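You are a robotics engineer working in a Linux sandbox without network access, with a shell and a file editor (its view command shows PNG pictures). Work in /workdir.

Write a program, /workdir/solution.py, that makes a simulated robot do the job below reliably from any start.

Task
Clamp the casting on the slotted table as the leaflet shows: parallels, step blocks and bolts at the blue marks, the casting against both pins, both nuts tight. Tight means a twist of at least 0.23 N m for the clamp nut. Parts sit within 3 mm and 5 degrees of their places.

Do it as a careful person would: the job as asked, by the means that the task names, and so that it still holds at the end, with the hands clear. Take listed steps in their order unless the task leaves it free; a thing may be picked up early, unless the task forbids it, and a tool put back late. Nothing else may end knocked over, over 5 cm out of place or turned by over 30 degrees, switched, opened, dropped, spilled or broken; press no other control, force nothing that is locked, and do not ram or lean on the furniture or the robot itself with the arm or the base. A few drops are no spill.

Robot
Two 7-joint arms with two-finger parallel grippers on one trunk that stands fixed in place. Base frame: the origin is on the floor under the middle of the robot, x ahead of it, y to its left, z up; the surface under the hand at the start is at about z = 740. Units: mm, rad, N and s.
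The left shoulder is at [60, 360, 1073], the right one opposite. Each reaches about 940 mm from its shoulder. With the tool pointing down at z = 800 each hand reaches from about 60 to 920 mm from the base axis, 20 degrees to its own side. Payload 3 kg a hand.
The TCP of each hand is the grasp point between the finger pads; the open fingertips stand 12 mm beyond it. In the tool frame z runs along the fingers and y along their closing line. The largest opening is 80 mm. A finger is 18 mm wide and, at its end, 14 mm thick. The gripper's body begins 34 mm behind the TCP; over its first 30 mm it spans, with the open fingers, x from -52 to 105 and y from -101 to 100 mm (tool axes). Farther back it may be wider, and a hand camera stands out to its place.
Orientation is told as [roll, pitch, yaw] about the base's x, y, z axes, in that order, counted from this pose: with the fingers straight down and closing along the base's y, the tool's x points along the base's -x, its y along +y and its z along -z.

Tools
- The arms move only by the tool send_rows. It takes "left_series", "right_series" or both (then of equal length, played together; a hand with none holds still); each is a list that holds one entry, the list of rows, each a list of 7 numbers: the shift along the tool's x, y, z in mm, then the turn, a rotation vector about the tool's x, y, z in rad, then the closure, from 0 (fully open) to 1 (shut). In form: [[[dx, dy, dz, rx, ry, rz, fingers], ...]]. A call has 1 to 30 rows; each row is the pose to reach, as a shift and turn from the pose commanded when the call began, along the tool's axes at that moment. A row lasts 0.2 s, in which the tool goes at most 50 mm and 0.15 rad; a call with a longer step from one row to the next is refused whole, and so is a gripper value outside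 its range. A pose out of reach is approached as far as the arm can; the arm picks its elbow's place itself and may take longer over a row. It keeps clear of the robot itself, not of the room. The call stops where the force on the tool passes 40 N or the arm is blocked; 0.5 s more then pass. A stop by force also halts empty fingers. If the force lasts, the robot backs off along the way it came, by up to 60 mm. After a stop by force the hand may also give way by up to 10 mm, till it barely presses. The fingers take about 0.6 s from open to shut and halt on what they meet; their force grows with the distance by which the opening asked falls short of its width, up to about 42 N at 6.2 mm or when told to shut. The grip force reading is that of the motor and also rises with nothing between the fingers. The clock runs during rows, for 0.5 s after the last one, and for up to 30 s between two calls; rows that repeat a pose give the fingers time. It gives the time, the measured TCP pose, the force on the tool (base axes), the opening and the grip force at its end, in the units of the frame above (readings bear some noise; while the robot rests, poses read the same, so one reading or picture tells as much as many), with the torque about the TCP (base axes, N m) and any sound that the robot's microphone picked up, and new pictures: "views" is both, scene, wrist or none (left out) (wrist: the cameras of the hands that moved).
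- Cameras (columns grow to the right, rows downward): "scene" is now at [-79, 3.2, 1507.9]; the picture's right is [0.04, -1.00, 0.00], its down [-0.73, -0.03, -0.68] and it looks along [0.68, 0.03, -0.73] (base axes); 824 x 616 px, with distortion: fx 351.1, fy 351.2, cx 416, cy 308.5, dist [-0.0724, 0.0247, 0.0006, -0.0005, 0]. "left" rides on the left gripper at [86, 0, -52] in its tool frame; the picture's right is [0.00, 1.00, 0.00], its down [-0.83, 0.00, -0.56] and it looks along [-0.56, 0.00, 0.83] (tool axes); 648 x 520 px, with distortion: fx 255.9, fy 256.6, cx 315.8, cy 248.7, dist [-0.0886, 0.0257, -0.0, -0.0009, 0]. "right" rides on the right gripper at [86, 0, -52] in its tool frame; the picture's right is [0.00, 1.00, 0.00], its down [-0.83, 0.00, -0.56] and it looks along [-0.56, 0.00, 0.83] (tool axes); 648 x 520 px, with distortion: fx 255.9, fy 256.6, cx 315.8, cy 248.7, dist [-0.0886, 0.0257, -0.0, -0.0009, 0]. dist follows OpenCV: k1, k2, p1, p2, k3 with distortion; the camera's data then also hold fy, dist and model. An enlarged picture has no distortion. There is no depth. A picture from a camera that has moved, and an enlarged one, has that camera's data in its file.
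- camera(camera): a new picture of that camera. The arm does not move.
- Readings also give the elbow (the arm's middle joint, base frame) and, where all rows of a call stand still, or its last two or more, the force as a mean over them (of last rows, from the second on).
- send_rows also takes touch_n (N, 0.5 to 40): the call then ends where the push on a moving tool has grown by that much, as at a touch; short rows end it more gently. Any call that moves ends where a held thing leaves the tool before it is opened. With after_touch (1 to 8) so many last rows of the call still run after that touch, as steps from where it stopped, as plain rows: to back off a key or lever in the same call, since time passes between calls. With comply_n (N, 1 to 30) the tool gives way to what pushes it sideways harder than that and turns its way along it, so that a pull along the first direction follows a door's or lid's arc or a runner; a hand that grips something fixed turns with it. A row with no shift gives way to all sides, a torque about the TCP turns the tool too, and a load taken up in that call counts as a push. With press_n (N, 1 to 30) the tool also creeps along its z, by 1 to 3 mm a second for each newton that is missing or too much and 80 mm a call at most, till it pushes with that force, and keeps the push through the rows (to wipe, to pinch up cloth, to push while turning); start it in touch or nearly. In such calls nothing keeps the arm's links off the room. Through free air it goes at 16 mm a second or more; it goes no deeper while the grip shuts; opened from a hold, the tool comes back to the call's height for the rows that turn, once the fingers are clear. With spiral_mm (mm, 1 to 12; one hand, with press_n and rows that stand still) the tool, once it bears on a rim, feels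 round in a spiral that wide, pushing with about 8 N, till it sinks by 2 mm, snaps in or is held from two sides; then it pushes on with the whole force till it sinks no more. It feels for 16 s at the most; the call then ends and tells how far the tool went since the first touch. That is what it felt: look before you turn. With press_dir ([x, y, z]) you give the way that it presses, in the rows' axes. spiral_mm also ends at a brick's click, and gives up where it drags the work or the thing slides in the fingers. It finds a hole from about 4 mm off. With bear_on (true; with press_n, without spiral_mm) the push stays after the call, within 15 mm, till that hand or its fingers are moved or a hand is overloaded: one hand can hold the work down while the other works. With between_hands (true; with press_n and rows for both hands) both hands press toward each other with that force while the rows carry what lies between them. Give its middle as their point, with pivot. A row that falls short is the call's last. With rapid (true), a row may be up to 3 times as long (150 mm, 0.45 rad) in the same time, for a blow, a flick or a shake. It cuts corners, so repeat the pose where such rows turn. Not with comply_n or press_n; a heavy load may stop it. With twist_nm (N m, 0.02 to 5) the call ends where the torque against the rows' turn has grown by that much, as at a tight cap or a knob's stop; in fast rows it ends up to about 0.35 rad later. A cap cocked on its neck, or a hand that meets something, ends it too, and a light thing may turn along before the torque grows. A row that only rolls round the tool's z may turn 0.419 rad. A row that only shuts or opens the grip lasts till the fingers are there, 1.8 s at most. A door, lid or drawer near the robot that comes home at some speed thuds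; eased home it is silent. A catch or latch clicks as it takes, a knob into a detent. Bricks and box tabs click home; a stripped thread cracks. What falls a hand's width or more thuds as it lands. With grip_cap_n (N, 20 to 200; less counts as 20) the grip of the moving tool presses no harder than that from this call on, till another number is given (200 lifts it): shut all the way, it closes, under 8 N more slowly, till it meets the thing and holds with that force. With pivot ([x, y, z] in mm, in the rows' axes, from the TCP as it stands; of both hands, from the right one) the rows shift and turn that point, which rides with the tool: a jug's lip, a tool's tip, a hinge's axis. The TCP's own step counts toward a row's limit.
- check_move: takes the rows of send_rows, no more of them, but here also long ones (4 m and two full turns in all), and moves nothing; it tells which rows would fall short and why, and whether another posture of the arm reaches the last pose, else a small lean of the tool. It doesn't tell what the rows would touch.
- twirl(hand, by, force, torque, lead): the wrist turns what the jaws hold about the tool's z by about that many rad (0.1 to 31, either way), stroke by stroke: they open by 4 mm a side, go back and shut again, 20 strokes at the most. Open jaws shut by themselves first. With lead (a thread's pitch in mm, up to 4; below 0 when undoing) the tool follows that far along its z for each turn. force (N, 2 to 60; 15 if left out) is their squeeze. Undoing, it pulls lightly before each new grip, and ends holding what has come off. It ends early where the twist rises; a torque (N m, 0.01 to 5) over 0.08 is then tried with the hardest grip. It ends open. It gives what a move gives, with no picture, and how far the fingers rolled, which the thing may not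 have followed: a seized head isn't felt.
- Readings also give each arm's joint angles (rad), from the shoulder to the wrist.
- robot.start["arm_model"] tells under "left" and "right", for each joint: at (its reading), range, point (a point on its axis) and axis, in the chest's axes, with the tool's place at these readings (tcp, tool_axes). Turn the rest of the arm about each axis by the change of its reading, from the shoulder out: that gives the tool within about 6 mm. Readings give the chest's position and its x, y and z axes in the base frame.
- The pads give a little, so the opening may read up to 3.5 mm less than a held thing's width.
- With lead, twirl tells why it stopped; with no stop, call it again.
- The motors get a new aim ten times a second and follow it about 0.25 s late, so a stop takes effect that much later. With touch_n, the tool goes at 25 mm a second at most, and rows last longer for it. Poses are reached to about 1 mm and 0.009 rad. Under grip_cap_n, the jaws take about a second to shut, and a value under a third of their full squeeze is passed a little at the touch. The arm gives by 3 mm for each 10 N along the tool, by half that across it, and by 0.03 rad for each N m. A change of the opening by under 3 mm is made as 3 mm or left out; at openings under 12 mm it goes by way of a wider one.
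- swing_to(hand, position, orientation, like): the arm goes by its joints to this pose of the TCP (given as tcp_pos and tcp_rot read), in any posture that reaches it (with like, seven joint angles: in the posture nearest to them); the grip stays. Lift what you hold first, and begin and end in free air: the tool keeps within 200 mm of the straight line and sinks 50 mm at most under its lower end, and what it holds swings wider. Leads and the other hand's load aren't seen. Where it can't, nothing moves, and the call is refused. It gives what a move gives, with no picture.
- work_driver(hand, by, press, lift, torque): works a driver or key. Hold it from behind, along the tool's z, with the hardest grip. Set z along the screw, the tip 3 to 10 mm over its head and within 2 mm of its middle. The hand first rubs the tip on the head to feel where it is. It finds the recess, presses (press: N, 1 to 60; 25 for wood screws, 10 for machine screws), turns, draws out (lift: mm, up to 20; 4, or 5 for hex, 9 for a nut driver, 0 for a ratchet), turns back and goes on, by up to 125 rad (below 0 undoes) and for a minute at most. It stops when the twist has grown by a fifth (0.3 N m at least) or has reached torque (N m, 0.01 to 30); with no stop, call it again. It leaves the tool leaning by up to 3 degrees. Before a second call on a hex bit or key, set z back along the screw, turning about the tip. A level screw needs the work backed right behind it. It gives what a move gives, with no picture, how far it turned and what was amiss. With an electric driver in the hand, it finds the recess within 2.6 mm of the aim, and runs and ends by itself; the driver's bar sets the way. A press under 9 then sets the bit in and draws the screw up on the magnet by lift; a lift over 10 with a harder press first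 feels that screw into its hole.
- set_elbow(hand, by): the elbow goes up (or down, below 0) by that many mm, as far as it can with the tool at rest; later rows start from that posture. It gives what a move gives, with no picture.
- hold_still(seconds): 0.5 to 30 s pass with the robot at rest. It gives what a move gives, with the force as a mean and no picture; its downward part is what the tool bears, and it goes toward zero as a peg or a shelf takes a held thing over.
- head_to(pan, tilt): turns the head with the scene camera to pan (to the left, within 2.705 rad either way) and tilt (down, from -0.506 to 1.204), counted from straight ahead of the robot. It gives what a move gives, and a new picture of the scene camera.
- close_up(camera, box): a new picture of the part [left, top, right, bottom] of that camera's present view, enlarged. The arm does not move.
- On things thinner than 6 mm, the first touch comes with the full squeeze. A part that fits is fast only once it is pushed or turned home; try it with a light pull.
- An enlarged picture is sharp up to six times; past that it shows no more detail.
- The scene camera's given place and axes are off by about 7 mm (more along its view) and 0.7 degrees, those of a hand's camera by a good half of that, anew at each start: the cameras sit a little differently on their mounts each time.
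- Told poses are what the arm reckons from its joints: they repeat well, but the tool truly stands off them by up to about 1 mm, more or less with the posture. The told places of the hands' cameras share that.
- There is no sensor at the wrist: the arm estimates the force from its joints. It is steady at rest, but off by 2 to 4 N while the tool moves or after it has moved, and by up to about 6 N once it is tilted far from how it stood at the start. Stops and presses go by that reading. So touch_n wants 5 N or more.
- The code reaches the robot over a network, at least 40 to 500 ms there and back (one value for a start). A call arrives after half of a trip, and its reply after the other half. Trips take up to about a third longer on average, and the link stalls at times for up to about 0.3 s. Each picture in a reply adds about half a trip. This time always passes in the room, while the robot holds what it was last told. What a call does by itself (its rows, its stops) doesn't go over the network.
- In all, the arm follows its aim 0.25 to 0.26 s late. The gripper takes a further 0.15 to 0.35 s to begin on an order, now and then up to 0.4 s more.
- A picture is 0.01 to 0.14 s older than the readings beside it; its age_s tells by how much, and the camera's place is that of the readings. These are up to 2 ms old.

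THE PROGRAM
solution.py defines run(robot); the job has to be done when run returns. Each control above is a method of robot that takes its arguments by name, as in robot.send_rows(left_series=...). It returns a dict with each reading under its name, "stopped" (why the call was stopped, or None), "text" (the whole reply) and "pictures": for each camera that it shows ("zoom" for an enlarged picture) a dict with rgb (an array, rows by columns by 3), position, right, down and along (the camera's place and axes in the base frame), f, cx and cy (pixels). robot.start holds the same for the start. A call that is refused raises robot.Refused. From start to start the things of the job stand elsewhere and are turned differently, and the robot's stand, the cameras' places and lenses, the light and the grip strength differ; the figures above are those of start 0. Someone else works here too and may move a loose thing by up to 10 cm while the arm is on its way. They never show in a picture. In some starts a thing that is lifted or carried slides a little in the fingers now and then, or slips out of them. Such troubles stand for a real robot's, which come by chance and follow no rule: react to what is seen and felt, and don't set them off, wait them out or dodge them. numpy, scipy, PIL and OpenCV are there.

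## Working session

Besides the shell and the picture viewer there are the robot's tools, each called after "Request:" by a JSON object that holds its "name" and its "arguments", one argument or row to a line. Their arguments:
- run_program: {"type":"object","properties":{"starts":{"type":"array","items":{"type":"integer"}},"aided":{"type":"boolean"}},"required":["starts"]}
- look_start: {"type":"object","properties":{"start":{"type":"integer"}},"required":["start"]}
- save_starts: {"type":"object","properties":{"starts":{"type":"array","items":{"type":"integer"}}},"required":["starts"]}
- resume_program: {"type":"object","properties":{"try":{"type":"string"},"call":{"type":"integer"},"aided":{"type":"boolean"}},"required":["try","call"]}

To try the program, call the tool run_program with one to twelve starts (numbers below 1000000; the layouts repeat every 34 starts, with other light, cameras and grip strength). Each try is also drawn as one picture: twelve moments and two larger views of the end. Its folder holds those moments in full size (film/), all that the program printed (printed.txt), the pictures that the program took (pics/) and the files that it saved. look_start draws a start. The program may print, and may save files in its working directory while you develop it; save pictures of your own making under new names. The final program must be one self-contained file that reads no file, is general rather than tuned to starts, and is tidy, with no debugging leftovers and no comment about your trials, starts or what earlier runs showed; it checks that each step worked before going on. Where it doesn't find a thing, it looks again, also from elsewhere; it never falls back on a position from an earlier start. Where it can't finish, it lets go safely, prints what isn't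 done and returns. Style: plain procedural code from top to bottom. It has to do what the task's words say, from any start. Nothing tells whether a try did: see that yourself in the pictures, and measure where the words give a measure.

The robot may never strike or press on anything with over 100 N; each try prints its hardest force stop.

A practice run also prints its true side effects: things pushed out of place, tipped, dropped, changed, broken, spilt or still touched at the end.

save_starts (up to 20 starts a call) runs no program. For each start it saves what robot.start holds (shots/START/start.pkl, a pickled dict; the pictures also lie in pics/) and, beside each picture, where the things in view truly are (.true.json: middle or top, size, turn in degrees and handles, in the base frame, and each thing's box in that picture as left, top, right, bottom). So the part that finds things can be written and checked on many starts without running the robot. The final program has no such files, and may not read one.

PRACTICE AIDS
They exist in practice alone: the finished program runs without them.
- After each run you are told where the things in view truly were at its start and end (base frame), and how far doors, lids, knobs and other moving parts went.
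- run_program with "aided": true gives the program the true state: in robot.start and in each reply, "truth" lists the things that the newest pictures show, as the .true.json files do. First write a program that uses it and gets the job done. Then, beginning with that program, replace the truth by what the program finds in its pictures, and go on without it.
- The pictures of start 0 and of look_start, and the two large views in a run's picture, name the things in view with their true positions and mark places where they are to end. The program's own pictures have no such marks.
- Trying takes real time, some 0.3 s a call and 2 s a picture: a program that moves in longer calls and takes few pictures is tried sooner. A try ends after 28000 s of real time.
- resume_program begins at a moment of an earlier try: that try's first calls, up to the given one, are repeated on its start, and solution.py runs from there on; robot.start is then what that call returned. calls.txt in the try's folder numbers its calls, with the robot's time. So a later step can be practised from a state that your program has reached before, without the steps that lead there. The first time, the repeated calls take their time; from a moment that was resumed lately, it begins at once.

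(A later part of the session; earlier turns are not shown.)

```bash
cd /workdir && cat src/30_motion.py
```

```text
# ---------------------------------------------------------------- room for the hands

def skin(shape, spacing):
    """Points all over a shape's surface."""
    points = []
    for piece in shape.pieces:
        for a, b, c in piece[ConvexHull(piece).simplices]:
            count = int(2 * max(norm(a - b), norm(b - c), norm(c - a)) / spacing) + 1
            u, v = np.array(np.triu_indices(count + 1))[:, :, None] / count
            points.append(a * u + b * (v - u) + c * (1 - v))
    points = np.vstack([shape.corners] + points)
    return points[np.unique(np.rint(points / spacing), axis=0, return_index=True)[1]]


FINGER_SKIN = np.vstack([FINGER.corners, skin(FINGER, 4.0)])
PALM_SKIN = np.vstack([PALM.corners, skin(PALM, 9.0)])
PALM_SKIN = np.vstack([PALM_SKIN[PALM_SKIN[:, 2] > -104], PALM_SKIN[PALM_SKIN[:, 2] <= -104][::8]])
MAP_CORNER, MAP_SIZE = np.array([150.0, -900.0]), np.array([1100, 1800])


def finger_poses(opening):
    return [turn("z", yaw) @ shift(y=opening / 2) for yaw in (0, 180)]


def finger_points(opening):
    return np.vstack([apply(pose, FINGER_SKIN) for pose in finger_poses(opening)])


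def hand_points(opening):
    return np.vstack([finger_points(opening), PALM_SKIN])


def height_map(things):
    """The height of the bench and these things over each square millimetre."""
    heights = np.full(MAP_SIZE, BENCH_Z, np.float32)
    for shape, pose in things:
        for piece, faces in zip(shape.pieces, shape.planes):
            corners, faces = apply(pose, piece), faces @ inv(pose)
            low = np.clip(corners[:, :2].min(0) - MAP_CORNER, 0, MAP_SIZE).astype(int)
            high = np.clip(corners[:, :2].max(0) - MAP_CORNER + 2, 0, MAP_SIZE).astype(int)
            window = np.s_[low[0]:high[0], low[1]:high[1]]
            cells = np.moveaxis(np.mgrid[window], 0, -1) + MAP_CORNER
            rising = faces[:, 2] >= 0
            cuts = -(cells @ faces[:, :2].T + faces[:, 3]) / (faces[:, 2] + np.where(rising, 1e-6, -1e-6))
            top, bottom = cuts[..., rising].min(-1), cuts[..., ~rising].max(-1)
            heights[window] = np.maximum(heights[window], np.where(top > bottom, top, 0))
    return heights


def height_at(heights, points):
    cells = np.clip((points[..., :2] - (MAP_CORNER - 0.5)).astype(int), 0, MAP_SIZE - 1)
    return heights[cells[..., 0], cells[..., 1]]


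def headroom(heights, points):
    """How far the lowest of the points stays above the height map."""
    return (points[..., 2] - height_at(heights, points)).min(-1)


def parts_about(*but):
    """The parts whose places are known, as (shape, pose) pairs."""
    return [(SHAPES[part.kind], part.pose) for part in job.parts
            if part.pose is not None and not any(part is other for other in (job.held, *but))]


def hand_in_view(view):
    if view.tool is None:
        return []
    return [(FINGER, view.tool @ pose) for pose in finger_poses(view.opening)] + view.load


def in_the_way(view, others=(), margin=1.0):
    """What may hide an edge in a view, as (shape, pose, margin) triples."""
    return ([(shape, pose, margin) for shape, pose in hand_in_view(view)]
            + [(shape, pose, -0.4) for shape, pose in others])


def strain(hand, tools):
    """How awkward tool poses are for an arm; 100 or more is beyond it."""
    x, y, z, position = np.moveaxis(tools[..., :3, :], -1, 0)
    back = job.shoulders[hand] - (position - 207 * z)
    across, aside, along = (np.sum(back * axis, -1) for axis in (x, y, z))
    stretch = np.hypot(np.hypot(across, aside) - 88, along)
    roll = np.degrees(np.arctan2(aside, across))
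    near_stop = abs(wrap(roll + 45 * HANDS[hand]))
    return (6 * ramp(stretch, 660, 712) + 100 * (stretch > 712) + abs(roll) / 90
            + 5 * ramp(near_stop, 115, 150) + 100 * (near_stop > 150))


# ---------------------------------------------------------------- moving

def command(name, **arguments):
    """Call the robot and keep its readings."""
    reply = getattr(job.robot, name)(**arguments)
    if "left_tcp_pos" in reply:
        job.readings = reply
    return reply


def tool_of(hand):
    attitude = Rotation.from_euler("xyz", job.readings[hand + "_tcp_rot"]).as_matrix()
    return pose_of(job.readings[hand + "_tcp_pos"], attitude) @ POINTING_DOWN


def opening_of(hand):
    return job.readings[hand + "_gripper_width"]


def rows_for(hand, poses):
    moves = inv(tool_of(hand)) @ np.array(poses)
    rows = np.c_[moves[:, :3, 3], Rotation.from_matrix(moves[:, :3, :3]).as_rotvec(),
                 np.full(len(moves), job.closure[hand])]
    return {hand + "_series": [rows.tolist()]}


def follow(hand, poses, **options):
    """Go through the poses, a row for each; tells whether something stopped the hand."""
    for first in range(0, len(poses), 30):
        reply = command("send_rows", **rows_for(hand, poses[first:first + 30]), **options)
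        if job.held and opening_of(hand) < job.grip.width - 4.5:
            kind = job.held.kind
            forget(job.held)
            job.held = None
            raise Trouble(f"the {kind} slipped out")
        if reply["stopped"]:
            return True
    return False


def route(hand, start, end, step=35.0, turn_step=7.0):
    """Poses on a straight line, the tool turning the way that its last joint allows."""
    ends = []
    for pose in (start, end):
        lean = aligning(-UP, pose[:3, 2])
        yaw = bearing(-(inv(lean) @ pose)[:3, 0])
        middle = bearing(pose[:3, 3] - job.shoulders[hand]) - 45 * HANDS[hand]
        ends.append(np.r_[pose[:3, 3], np.degrees(cv2.Rodrigues(lean[:3, :3])[0][:, 0]), middle + wrap(yaw - middle)])
    change = ends[1] - ends[0]
    count = int(max(norm(change[:3]) / step, (norm(change[3:6]) + abs(change[6])) / turn_step)) + 1
    return [shift(*way[:3]) @ turn(unit(way[3:6]), norm(way[3:6])) @ turn("z", way[6]) @ POINTING_DOWN
            for way in np.linspace(*ends, count + 1)[1:]]


def move(hand, target, step=20.0, **options):
    """Go straight to a pose; tells whether something stopped the hand."""
    return follow(hand, route(hand, tool_of(hand), target, step), **options)


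def rise(hand, height):
    return move(hand, shift(z=height) @ tool_of(hand), 12.0)


def set_fingers(hand, opening):
    job.closure[hand] = float(np.clip(1 - opening / 80, 0, 1))
    command("send_rows", **rows_for(hand, [tool_of(hand)]))


def way_over(hand, start, end, points, heights):
    """Poses that lead from start to end over everything in between."""
    probes = np.array([start] + route(hand, start, end, 8.0, 3.0))
    room = headroom(heights, points @ probes[:, :3, :3].transpose(0, 2, 1) + probes[:, None, :3, 3])
    cruise = np.max(probes[:, 2, 3] - room + 14, initial=0.0, where=room < 14)
    above = [shift(z=max(0.0, cruise - pose[2, 3])) @ pose for pose in (start, end)]
    step = 25.0 if job.held else 35.0
    return (route(hand, start, above[0], 15.0) + [above[0]] + route(hand, *above, step)
            + [above[1]] + route(hand, above[1], end, 15.0))


def travel(hand, target):
    """Take a hand, and what it holds, to a pose."""
    points = hand_points(opening_of(hand))
    if job.held:
        points = np.vstack([points, apply(job.hold, SHAPES[job.held.kind].points)])
    heights = grown(height_map(furniture() + parts_about()), 6)
    if follow(hand, way_over(hand, tool_of(hand), target, points, heights)):
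        raise Trouble(f"the {hand} hand was stopped on its way")
    miss = inv(target) @ tool_of(hand)
    if norm(miss[:3, 3]) > 4 or np.trace(miss) < 3.997:
        raise Trouble(f"the {hand} hand did not get there")


def park(hand):
    """Take a hand up and out to its own side, and bring its elbow back upright."""
    rest = shift(530, 520 * HANDS[hand], 1090) @ POINTING_DOWN
    if norm(tool_of(hand) - rest) > 10:
        travel(hand, rest)
        heading = np.radians(bearing(rest[:3, 3] - job.shoulders[hand]))
        command("swing_to", hand=hand, position=rest[:3, 3].tolist(), orientation=[0, 0, 0],
                like=[-heading, -0.1, 0, 2.1, 0, 1.1, -heading])


def take_over(hand):
    """Make this the working hand; the other makes way."""
    if job.working not in (hand, None):
        park(job.working)
    job.working = hand


def within_reach(hand, stations):
    """Ask the robot whether the hand can go through these poses."""
    take_over(hand)
    poses = []
    for start, end in zip([tool_of(hand)] + stations, stations):
        poses += route(hand, start, end, 300.0, 50.0)
    return "fall short" not in command("check_move", **rows_for(hand, poses[:30]))["text"]


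# ---------------------------------------------------------------- looking

def picture_of(hand, point, radius):
    """An enlarged view of what lies within so many mm of a point."""
    lens = job.robot.start["pictures"][hand]
    seen = apply(inv(tool_of(hand) @ job.mounts[hand] @ job.mount_error.get(hand, np.eye(4))), point)
    matrix = np.array([[lens["f"], 0, lens["cx"]], [0, lens["fy"], lens["cy"]], [0, 0, 1]])
    middle = cv2.projectPoints(seen[None], np.zeros(3), np.zeros(3), matrix, np.array(lens["dist"], float))[0].ravel()
    size = np.array(lens["rgb"].shape[1::-1])
    half = size * np.clip(radius * lens["f"] / seen[2] / size[1], 0.085, 0.5)
    middle = np.clip(middle, half, size - half)
    picture = command("close_up", camera=hand, box=[int(edge) for edge in np.r_[middle - half, middle + half]])
    view = make_view(picture["pictures"]["zoom"], hand)
    view.tool, view.opening = tool_of(hand), opening_of(hand)
    return view


def looking_pose(hand, point, distance, azimuth, elevation, aside):
    """The tool pose that shows a point from a direction, so many degrees clear of the picture's middle."""
    mount = job.mounts[hand]
    sight = turn("y", aside)[:3, :3] @ mount[:3, 2]
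    attitude = turn("z", azimuth) @ turn("y", elevation - 90 + angle_between(sight, UP)) @ POINTING_DOWN
    return shift(*point - apply(attitude, mount[:3, 3] + distance * sight)) @ attitude


def look_at(hand, point, distance, radius, directions):
    """Views of a point from as near to each (azimuth, elevation) as the arm gets."""
    heights = grown(height_map(furniture() + parts_about()), 10)
    ahead = bearing(point - job.shoulders[hand])
    aside = np.clip(np.degrees(np.arctan2(radius, distance)) - 14, 0, 14)
    views = []
    for azimuth, elevation in directions:
        offers = [(abs(swing) / 12 + abs(dip) / 6 + back / 25,
                   looking_pose(hand, point, distance + back, ahead + azimuth + swing, elevation + dip, aside))
                  for swing in range(-45, 46, 15) for dip in (10, 0, -10, -20, -30) for back in (0, 50, 120)]
        offers = sorted(((cost + strain(hand, pose), pose) for cost, pose in offers), key=lambda offer: offer[0])
        clear = [pose for cost, pose in offers
                 if cost < 100 and headroom(heights, apply(pose, hand_points(opening_of(hand)))) > 20]
        pose = next((pose for pose in clear[:6] if within_reach(hand, [pose])), None)
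        if pose is None:
            raise Trouble(f"the {hand} hand finds no place to look from")
        travel(hand, pose)
        views.append(picture_of(hand, point, radius))
    return views
```

```bash
cd /workdir && cat src/10_shapes.py src/20_vision.py
```

```text
"""Clamp the casting on the slotted table, step by step as the leaflet shows.

The hand cameras are calibrated on the table's blue marks. Every part is found by
fitting its shape to the edges in the pictures, gripped where the hand has room,
measured again in the fingers, set in its place and checked there.
Units are mm, N and degrees; poses are 4 x 4 matrices.
"""
from types import SimpleNamespace as Record

import cv2
import numpy as np
from numpy.linalg import inv, norm
from scipy.optimize import least_squares
from scipy.spatial import ConvexHull
from scipy.spatial.transform import Rotation

cv2.setNumThreads(1)

BENCH_Z = 740.0
HANDS = {"left": 1, "right": -1}
UP = np.array([0.0, 0.0, 1.0])
PITCH = 1.5         # of the bolts' thread
TWIST = 0.35        # N m; a nut has to stand 0.23

job = Record()      # what is known of the robot and the bench; run() fills it


class Trouble(Exception):
    """A step did not work out."""


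# ---------------------------------------------------------------- poses

def pose_of(position=(0, 0, 0), axes=np.eye(3)):
    pose = np.eye(4)
    pose[:3, :3], pose[:3, 3] = axes, position
    return pose


def shift(x=0.0, y=0.0, z=0.0):
    return pose_of((x, y, z))


def turn(axis, degrees):
    """A turn about 'x', 'y', 'z' or a unit vector."""
    if isinstance(axis, str):
        axis = np.eye(3)["xyz".index(axis)]
    return pose_of(axes=cv2.Rodrigues(np.radians(degrees) * np.asarray(axis, float))[0])


def apply(pose, points):
    return np.asarray(points, float) @ pose[:3, :3].T + pose[:3, 3]


def turned_about(pose, point, rotation):
    return shift(*point) @ rotation @ shift(*-np.asarray(point)) @ pose


def unit(vectors):
    return vectors / np.maximum(norm(vectors, axis=-1, keepdims=True), 1e-9)


def angle_between(a, b):
    return np.degrees(np.arctan2(norm(np.cross(a, b), axis=-1), np.sum(a * b, -1)))


def bearing(vector):
    return np.degrees(np.arctan2(vector[..., 1], vector[..., 0]))


def wrap(degrees, period=360.0):
    return (degrees + period / 2) % period - period / 2


def aligning(a, b):
    """The shortest turn that takes direction a to direction b."""
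    return turn(unit(np.cross(a, b)), angle_between(a, b))


def ramp(value, low, high):
    return np.clip((value - low) / (high - low), 0, 1)


# ---------------------------------------------------------------- shapes

def box(x0, x1, y0, y1, z0, z1):
    return np.array([[x, y, z] for x in (x0, x1) for y in (y0, y1) for z in (z0, z1)], float)


def arc(radius, z, x=0.0, y=0.0, start=0, end=360, steps=24):
    angles = np.radians(np.linspace(start, end, steps + 1))
    return np.c_[x + radius * np.cos(angles), y + radius * np.sin(angles), np.full(steps + 1, z)]


def lathe(*profile, x=0.0, y=0.0, steps=24):
    """A round body from (radius, z) pairs."""
    return np.vstack([arc(radius, z, x, y, steps=steps)[:-1] for radius, z in profile])


def slab(outline, y0, y1):
    """An outline in x and z, drawn out along y."""
    return np.array([[x, y, z] for x, z in outline for y in (y0, y1)], float)


def rectangle(x0, x1, y0, y1, z):
    return np.array([[x0, y0, z], [x1, y0, z], [x1, y1, z], [x0, y1, z], [x0, y0, z]], float)


def make_shape(pieces, lines=(), spacing=2.0):
    """A solid of convex pieces, with points along its edges.

    lines are (polyline, face normal) pairs: rims of holes and painted marks.
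    Soft edges lie on round faces and show only where they form the outline.
    """
    hulls = [ConvexHull(piece) for piece in pieces]
    planes = [np.unique(hull.equations.round(5), axis=0) for hull in hulls]
    edges = []
    for index, hull in enumerate(hulls):
        normals = hull.equations[:, :3]
        for face, neighbours in enumerate(hull.neighbors):
            for corner, other in enumerate(neighbours):
                if other > face and normals[face] @ normals[other] < 0.9999:
                    a, b = hull.points[np.delete(hull.simplices[face], corner)]
                    edges.append((a, b, normals[face], normals[other], index))
    for line, normal in lines:
        edges += [(a, b, normal, normal, -1) for a, b in zip(line, line[1:])]
    rows = []
    for a, b, first, second, index in edges:
        count = max(1, int(norm(b - a) / spacing))
        rows += [np.r_[a + (b - a) * (k + 0.5) / count, unit(b - a), first, second, norm(b - a) / count, index]
                 for k in range(count)]
    rows = np.array(rows)
    for index, faces in enumerate(planes):
        seam = (rows[:, :3] @ faces[:, :3].T + faces[:, 3]).max(1) < 0.02
        rows = rows[~seam | (rows[:, 13] == index) | (rows[:, 13] < 0)]
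    corners = np.vstack(pieces)
    centre = (corners.min(0) + corners.max(0)) / 2
    balance = np.average([piece.mean(0) for piece in pieces], 0, [hull.volume for hull in hulls])
    return Record(pieces=pieces, planes=planes, corners=corners, centre=centre, balance=balance,
                  radius=norm(corners - centre, axis=1).max(), points=rows[:, :3], tangents=rows[:, 3:6],
                  first=rows[:, 6:9], second=rows[:, 9:12], lengths=rows[:, 12],
                  soft=(np.sum(rows[:, 6:9] * rows[:, 9:12], 1) > 0.94) & (rows[:, 13] >= 0))


# The slotted table: origin in the middle of its top, x along the slots toward the pin holes.
BLUE_MARKS = [(x0, x1, *sorted((side * y0, side * y1))) for side in (1, -1)
              for x0, x1, y0, y1 in ((-36, 12, 87, 111), (9, 19, 7, 38), (-19, -9, 7, 38))]
TABLE = make_shape(
    [box(-70, 70, -115, 115, -32, -19)]
    + [box(-70, 70, y0, y1, -11.5, 0) for y0, y1 in ((-115, -66), (-54, -6), (6, 54), (66, 115))]
    + [box(-70, 70, y0, y1, -19, -11.5) for y0, y1 in ((-115, -69.7), (-50.3, -9.7), (9.7, 50.3), (69.7, 115))],
    [(rectangle(*mark, 0.2), UP) for mark in BLUE_MARKS]
    + [(arc(5.4, 0, 33, y, steps=16), UP) for y in (30, -30)], spacing=3.0)

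# The parts stand upright on their origins.
SHAPES = {
    "parallel": make_shape([box(-37.85, 37.85, -4.95, 4.95, 0.15, 17.85)]),
    "pin": make_shape([lathe((7, 12.3), (7.2, 45.3), (6.5, 46)), lathe((4.3, 0), (5, 0.8), (5, 12.3))]),
    "casting": make_shape([box(-41.7, 41.7, -25.75, 25.75, 0.4, 23.5), lathe((16.8, 23.5), (16.8, 32.8))],
                          [(arc(8.9, 32.8), UP)]),
    "bolt": make_shape([np.array([[a * u, b * v, z] for a in (1, -1) for b in (1, -1)
                                  for u, v in ((8.8, 6.8), (6.8, 8.8)) for z in (0.1, 5.9)]),
                        lathe((4.9, 5.9), (4.9, 86), (4, 87))]),
    "block": make_shape([box(0, 23.9, -11.9, 11.9, 0.1, 41.9), box(-12, 0, -11.9, 11.9, 0.1, 27.9),
                         box(-23.9, -12, -11.9, 11.9, 0.1, 13.9)]),
    "strap": make_shape([slab([(38.9, 0.1), (38.9, 12.9), (-25.5, 12.9), (-38.9, 5.8), (-38.9, 0.1)], -12.9, 12.9)],
                        [(np.vstack([arc(5.8, z, 1.4, 0, -90, 90, 8), arc(3, z, -17, 2.8, 90, 180, 3),
                                     arc(3, z, -17, -2.8, 180, 270, 3), [[1.4, -5.8, z]]]), normal)
                         for z, normal in ((12.9, UP), (0.1, -UP))]),
    "washer": make_shape([lathe((11.9, 0), (12.5, 0.6), (12.5, 4.4), (11.9, 5), steps=32)],
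                         [(arc(5.9, 5), UP), (arc(5.9, 0), -UP)]),
    "nut": make_shape([lathe((13.5, 3), (14.2, 3.7), (14.2, 14.5), (14, 15.4), (13.4, 16), steps=32),
                       lathe((11.9, 0.1), (11.9, 3), steps=32)], [(arc(5.5, 16), UP), (arc(5.5, 0.1), -UP)]),
}
ROUND = ("pin", "bolt", "washer", "nut")
FOOTPRINTS = {"casting": 2700, "strap": 1000, "block": 900, "parallel": 700, "nut": 450, "bolt": 250,
              "washer": 300, "pin": 140}        # the least area of bench that each covers

# A tray has its origin in the middle of its top; on it are holders for bolt, pin, washer and strap.
TRAY_BOARD = make_shape([box(-140, 140, -110, 110, -12, 0)], spacing=4.0)
TRAYS = {side: make_shape(TRAY_BOARD.pieces
                          + [lathe((radius, 0), (radius, height), x=x, y=y * sign, steps=12)
                             for x, y, radius, height in ((-100, 25, 17.5, 8), (-100, 80, 11.5, 10), (-15, -55, 9, 8))]
                          + [box(-5, 15, 45 * sign + y - 4, 45 * sign + y + 4, 0, 8) for y in (-28, 28)], spacing=50)
         for side, sign in HANDS.items()}

# The leaflet leans back from its origin, the middle of its lower edge.
LEAFLET = make_shape([slab([(-3, 0), (-3, 5), (139, 266), (200, 0)], -218, 218)], spacing=50)

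# The hand, in the tool's frame. A finger's origin is on its pad.
FINGER = make_shape([box(-9, 9, 0, 13.7, -6.5, 12),
                     np.vstack([box(-9, 9, 0, 13.7, -7, -6.5), box(-10, 10, 11, 25.5, -24.5, -24)]),
                     box(-10, 10, 11, 25.5, -34, -24)], spacing=50)
PALM = make_shape([box(-21, 21, -101, 101, -104, -34), box(-52, -21, -17, 17, -82, -45),
                   slab([(92, -48), (108, -69), (88, -90), (21, -100), (21, -80), (71, -60)], -16, 16),
                   lathe((48, -104), (68, -170), (68, -280), steps=10)], spacing=50)
POINTING_DOWN = turn("y", 180)


# ---------------------------------------------------------------- pictures

def make_view(picture, hand):
    """A picture without distortion, with its camera and its colour channels."""
    rgb, f, cx, cy = picture["rgb"], picture["f"], picture["cx"], picture["cy"]
    if "dist" in picture:
        lens = np.array([[f, 0, cx], [0, picture["fy"], cy], [0, 0, 1]])
        rgb = cv2.undistort(rgb, lens, np.array(picture["dist"], float), None,
                            np.array([[f, 0, cx], [0, f, cy], [0, 0, 1]]))
    axes = Rotation.from_matrix(np.c_[picture["right"], picture["down"], picture["along"]]).as_matrix()
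    told = pose_of(picture["position"], axes)
    red, green, blue = cv2.split(np.log(cv2.GaussianBlur(rgb.astype(np.float32), (0, 0), 1.0) + 4))
    warmth, blueness = red - green, blue - green
    level = np.exp(green / 2) / 10
    return Record(hand=hand, told=told, camera=told @ job.mount_error.get(hand, np.eye(4)), tool=None,
                  load=[], f=f, middle=np.array([cx, cy]), size=np.array(rgb.shape[1::-1]),
                  warmth=warmth, blueness=blueness, light=green,
                  contrast=cv2.merge([2 * level, 1.5 * level * warmth, 1.2 * level * blueness]))


def project(view, points):
    seen = (points - view.camera[:3, 3]) @ view.camera[:3, :3]
    return seen[..., :2] / np.maximum(seen[..., 2:], 1.0) * view.f + view.middle


def sight_lines(view, pixels):
    flat = (pixels - view.middle) / view.f
    return np.concatenate([flat, np.ones_like(flat[..., :1])], -1) @ view.camera[:3, :3].T


def onto_level(view, pixels, z):
    rays, eye = sight_lines(view, pixels), view.camera[:3, 3]
    return eye + rays * (z - eye[2]) / np.minimum(rays[..., 2:], -1e-3)


def pixels_per_mm(view, point):
    return view.f / max((point - view.camera[:3, 3]) @ view.camera[:3, 2], 20.0)


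def in_picture(view, pixels, border=2):
    return np.all((pixels > border) & (pixels < view.size - 1 - border), -1)


def sample(image, pixels, outside=0.0):
    return cv2.remap(image, pixels.astype(np.float32), None, cv2.INTER_LINEAR, borderValue=outside)


def silhouette(view, things):
    """The pixels covered by (shape, pose) pairs."""
    mask = np.zeros(view.size[::-1], np.uint8)
    for shape, pose in things:
        for piece in shape.pieces:
            pixels = np.clip(project(view, apply(pose, piece)), -8000, 8000)
            cv2.fillConvexPoly(mask, cv2.convexHull(np.int32(pixels * 8)), 1, cv2.LINE_8, 3)
    return mask


def grown(mask, pixels):
    """A mask grown, or shrunk, by so many pixels."""
    side = 2 * int(round(abs(pixels))) + 1
    kernel = cv2.getStructuringElement(cv2.MORPH_ELLIPSE, (side, side))
    return (cv2.dilate if pixels > 0 else cv2.erode)(mask, kernel)


# ---------------------------------------------------------------- fitting shapes to edges

def hidden_by(shape, points, eye, margin=-0.1):
    """Which points the shape hides from the eye (all in the shape's frame)."""
    hidden = np.zeros(len(points), bool)
    near = norm(np.cross(shape.centre - eye, unit(eye - points)), axis=1) < shape.radius + 2
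    if near.any():
        for faces in shape.planes:
            height = points[near] @ faces[:, :3].T + faces[:, 3] - margin
            slope = (eye - points[near]) @ faces[:, :3].T + 1e-9
            cut = -height / slope
            hidden[near] |= np.where(slope < 0, cut, 0).max(1) < np.where(slope > 0, cut, 1).min(1)
    return hidden


def visible_edges(shape, pose, view, others=()):
    """The edge points that a view shows: their numbers, pixels, directions and outline sides."""
    eye = apply(inv(pose), view.camera[:3, 3])
    first = np.sum((eye - shape.points) * shape.first, 1) > 0
    second = np.sum((eye - shape.points) * shape.second, 1) > 0
    seen = np.flatnonzero((first != second) | (first & ~shape.soft))
    seen = seen[~hidden_by(shape, shape.points[seen], eye)]
    seen = seen[in_picture(view, project(view, apply(pose, shape.points[seen])), 4)]
    for other, other_pose, margin in others:
        frame = inv(other_pose) @ pose
        seen = seen[~hidden_by(other, apply(frame, shape.points[seen]), apply(frame, eye), margin)]
    points = shape.points[seen]
    pixels = project(view, apply(pose, points))
    along = unit(project(view, apply(pose, points + 0.1 * shape.tangents[seen])) - pixels)
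    across = along[:, ::-1] * [1, -1]
    outward = project(view, apply(pose, points + 0.1 * (shape.first + shape.second)[seen])) - pixels
    across *= np.where(np.sum(across * outward, 1) < 0, -1, 1)[:, None]
    return seen, pixels, along, across, (first != second)[seen]


def measure_edges(shape, pose, view, reach, others=()):
    """Look for the picture's edges within reach of the shape's.

    Each one found gives a plane through the camera in which the shape's point must lie.
    """
    seen, pixels, along, across, outline = visible_edges(shape, pose, view, others)
    if len(seen) < 5:
        return None
    scale = pixels_per_mm(view, apply(pose, shape.centre))
    span = max(reach * scale, 2.0)
    offsets = np.arange(-np.ceil(span) - 2, np.ceil(span) + 2.1, 0.5)
    line = pixels[:, None] + across[:, None] * offsets[:, None]
    profile = sum(sample(view.contrast, np.clip(line + k * max(1.0, 0.4 * scale) * along[:, None], 0, view.size - 1))
                  for k in (-2, -1, 0, 1, 2)) / 5
    slope, offsets = norm(profile[:, 6:] - profile[:, :-6], axis=2), offsets[3:-3]
    before, here, after = slope[:, :-2], slope[:, 1:-1], slope[:, 2:]
    appeal = np.sqrt(np.minimum(here, 0.5)) * np.exp(-0.7 * (offsets[1:-1] / span) ** 2)
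    appeal *= (here >= before) & (here > after)
    best = np.arange(len(seen)), appeal.argmax(1)
    bend = np.minimum(before[best] - 2 * here[best] + after[best], -1e-6)
    offset = offsets[1:-1][best[1]] + 0.25 * np.clip((before[best] - after[best]) / bend, -2, 2)
    found = pixels + across * offset[:, None]
    normals = unit(np.cross(sight_lines(view, found), sight_lines(view, found + along)))
    strength = ramp(here[best], 0.025, 0.09) * (appeal[best] > 0)
    return Record(view=view, points=shape.points[seen], normals=normals, strength=strength, outline=outline,
                  lengths=shape.lengths[seen], blur=0.12 + 0.45 / scale)


def misses(edges, pose):
    return np.sum((apply(pose, edges.points) - edges.view.camera[:3, 3]) * edges.normals, 1)


def fit_shape(shape, pose, views, reaches=(4, 2.5, 1.5, 1), leeway=(5, 5, 5, 10, 10, 10), frame=np.eye(3),
              others=lambda view: ()):
    """Move a shape onto the edges in the views; gives its pose and the share of edges that agree.

    leeway is how far it may plausibly shift (mm) and turn (degrees) along the frame's axes.
    """
    axes = np.kron(np.eye(2), frame)
    prior = axes @ np.diag(1 / np.r_[leeway[:3], np.radians(leeway[3:])] ** 2) @ axes.T
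    moved, found = np.zeros(6), []
    for reach in reaches:
        found = [measure_edges(shape, pose, view, reach, others(view)) for view in views]
        found = [edges for edges in found if edges]
        for width in (0.6, 0.4, 0.25):
            centre = apply(pose, shape.centre)
            matrix, vector = prior.copy(), -prior @ moved
            for edges in found:
                miss = misses(edges, pose)
                weight = edges.strength * np.minimum(edges.lengths, 2) / (edges.blur ** 2 * 12)
                weight = weight / (1 + (miss / max(width * reach, 1.5 * edges.blur)) ** 2) ** 2
                rows = np.c_[edges.normals, np.cross(apply(pose, edges.points) - centre, edges.normals)]
                matrix += rows.T @ (rows * weight[:, None])
                vector -= rows.T @ (weight * miss)
            step = np.linalg.solve(matrix, vector)
            pose = shift(*step[:3]) @ turned_about(pose, centre, pose_of(axes=cv2.Rodrigues(step[3:])[0]))
            moved += step
    agreed = total = 0.0
    for edges in found:
        weight = edges.lengths * np.where(edges.outline, 1.0, 0.5)
        agreed += np.sum(weight * edges.strength * np.exp(-0.5 * (misses(edges, pose) / (2 * edges.blur)) ** 2))
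        total += weight.sum()
    return pose, agreed / (total + 10)


def ridges_of(view, scale, spread):
    """The edges of a view, smeared over so many mm, with their directions as doubled angles."""
    contrast = cv2.GaussianBlur(view.contrast, (0, 0), max(0.3, 0.27 * spread * scale))
    dx, dy = (cv2.Sobel(contrast, cv2.CV_32F, *order) / 8 for order in ((1, 0), (0, 1)))
    power = np.sum(dx * dx + dy * dy, 2) + (0.025 / max(1.0, 0.46 * spread * scale)) ** 2
    return [cv2.GaussianBlur(np.sum(part, 2) / power, (0, 0), spread * scale)
            for part in (dx * dx - dy * dy, 2 * dx * dy)]


def doubled(directions):
    return np.c_[directions[:, 0] ** 2 - directions[:, 1] ** 2, 2 * directions[:, 0] * directions[:, 1]]


def likely_poses(shape, poses, shifts, view, others, count=4):
    """Try each pose with each shift in one view; gives the best few to start a fit from."""
    ridges = np.dstack(ridges_of(view, pixels_per_mm(view, apply(poses[0], shape.centre)), 0.5))
    trials = []
    for pose in poses:
        seen, _, _, across, _ = visible_edges(shape, pose, view, others)
        if len(seen) > 5:
            found = sample(ridges, project(view, apply(pose, shape.points[seen]) + shifts[:, None]))
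            scores = np.sum(found * doubled(across), 2) @ shape.lengths[seen] / (shape.lengths[seen].sum() + 10)
            for _ in range(2):
                best = scores.argmax()
                trials.append((scores[best], shift(*shifts[best]) @ pose))
                scores[norm(shifts - shifts[best], axis=1) < 2.5] = -1
    return [pose for _, pose in sorted(trials, key=lambda trial: -trial[0])[:count]]


# ---------------------------------------------------------------- the slotted table

def calibrate_cameras(views):
    """Find each hand camera's error of mounting and the table's pose from views of the table."""
    found, tables = [], []
    for view in views:
        table, score = table_from_marks(view)
        if score > 0.3:
            table, share = fit_shape(TABLE, table, [view], (5, 3, 2, 1.5, 1), (8, 8, 8, 1, 1, 2), others=in_the_way)
            if share > 0.3:
                found.append(measure_edges(TABLE, table, view, 1.0, in_the_way(view)))
                tables.append(table)
    if any(sum(edges.view.hand == hand for edges in found) < 2 for hand in HANDS):
        return False

    def unpack(values):
        errors = {hand: pose_of(six[:3], cv2.Rodrigues(np.radians(six[3:]))[0])
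                  for hand, six in zip(HANDS, values[:12].reshape(2, 6))}
        return errors, shift(*values[12:15]) @ turn("z", values[15])

    def residuals(values):
        errors, table = unpack(values)
        rows = [values[:12] / np.tile([4, 4, 4, 0.6, 0.6, 0.6], 2) * 0.5, [40 * (values[14] - BENCH_Z - 32)]]
        for edges in found:
            seen = apply(inv(edges.view.told @ errors[edges.view.hand]) @ table, edges.points)
            rows.append(np.sum(seen * (edges.normals @ edges.view.camera[:3, :3]), 1) * edges.strength)
        return np.concatenate(rows)

    guess = np.r_[np.zeros(12), tables[0][:2, 3], BENCH_Z + 32, bearing(tables[0][:3, 0])]
    guess = least_squares(residuals, guess).x
    job.mount_error, job.table = unpack(least_squares(residuals, guess, loss="soft_l1", f_scale=0.3).x)
    for view in views:
        view.camera = view.told @ job.mount_error[view.hand]
    return True
```

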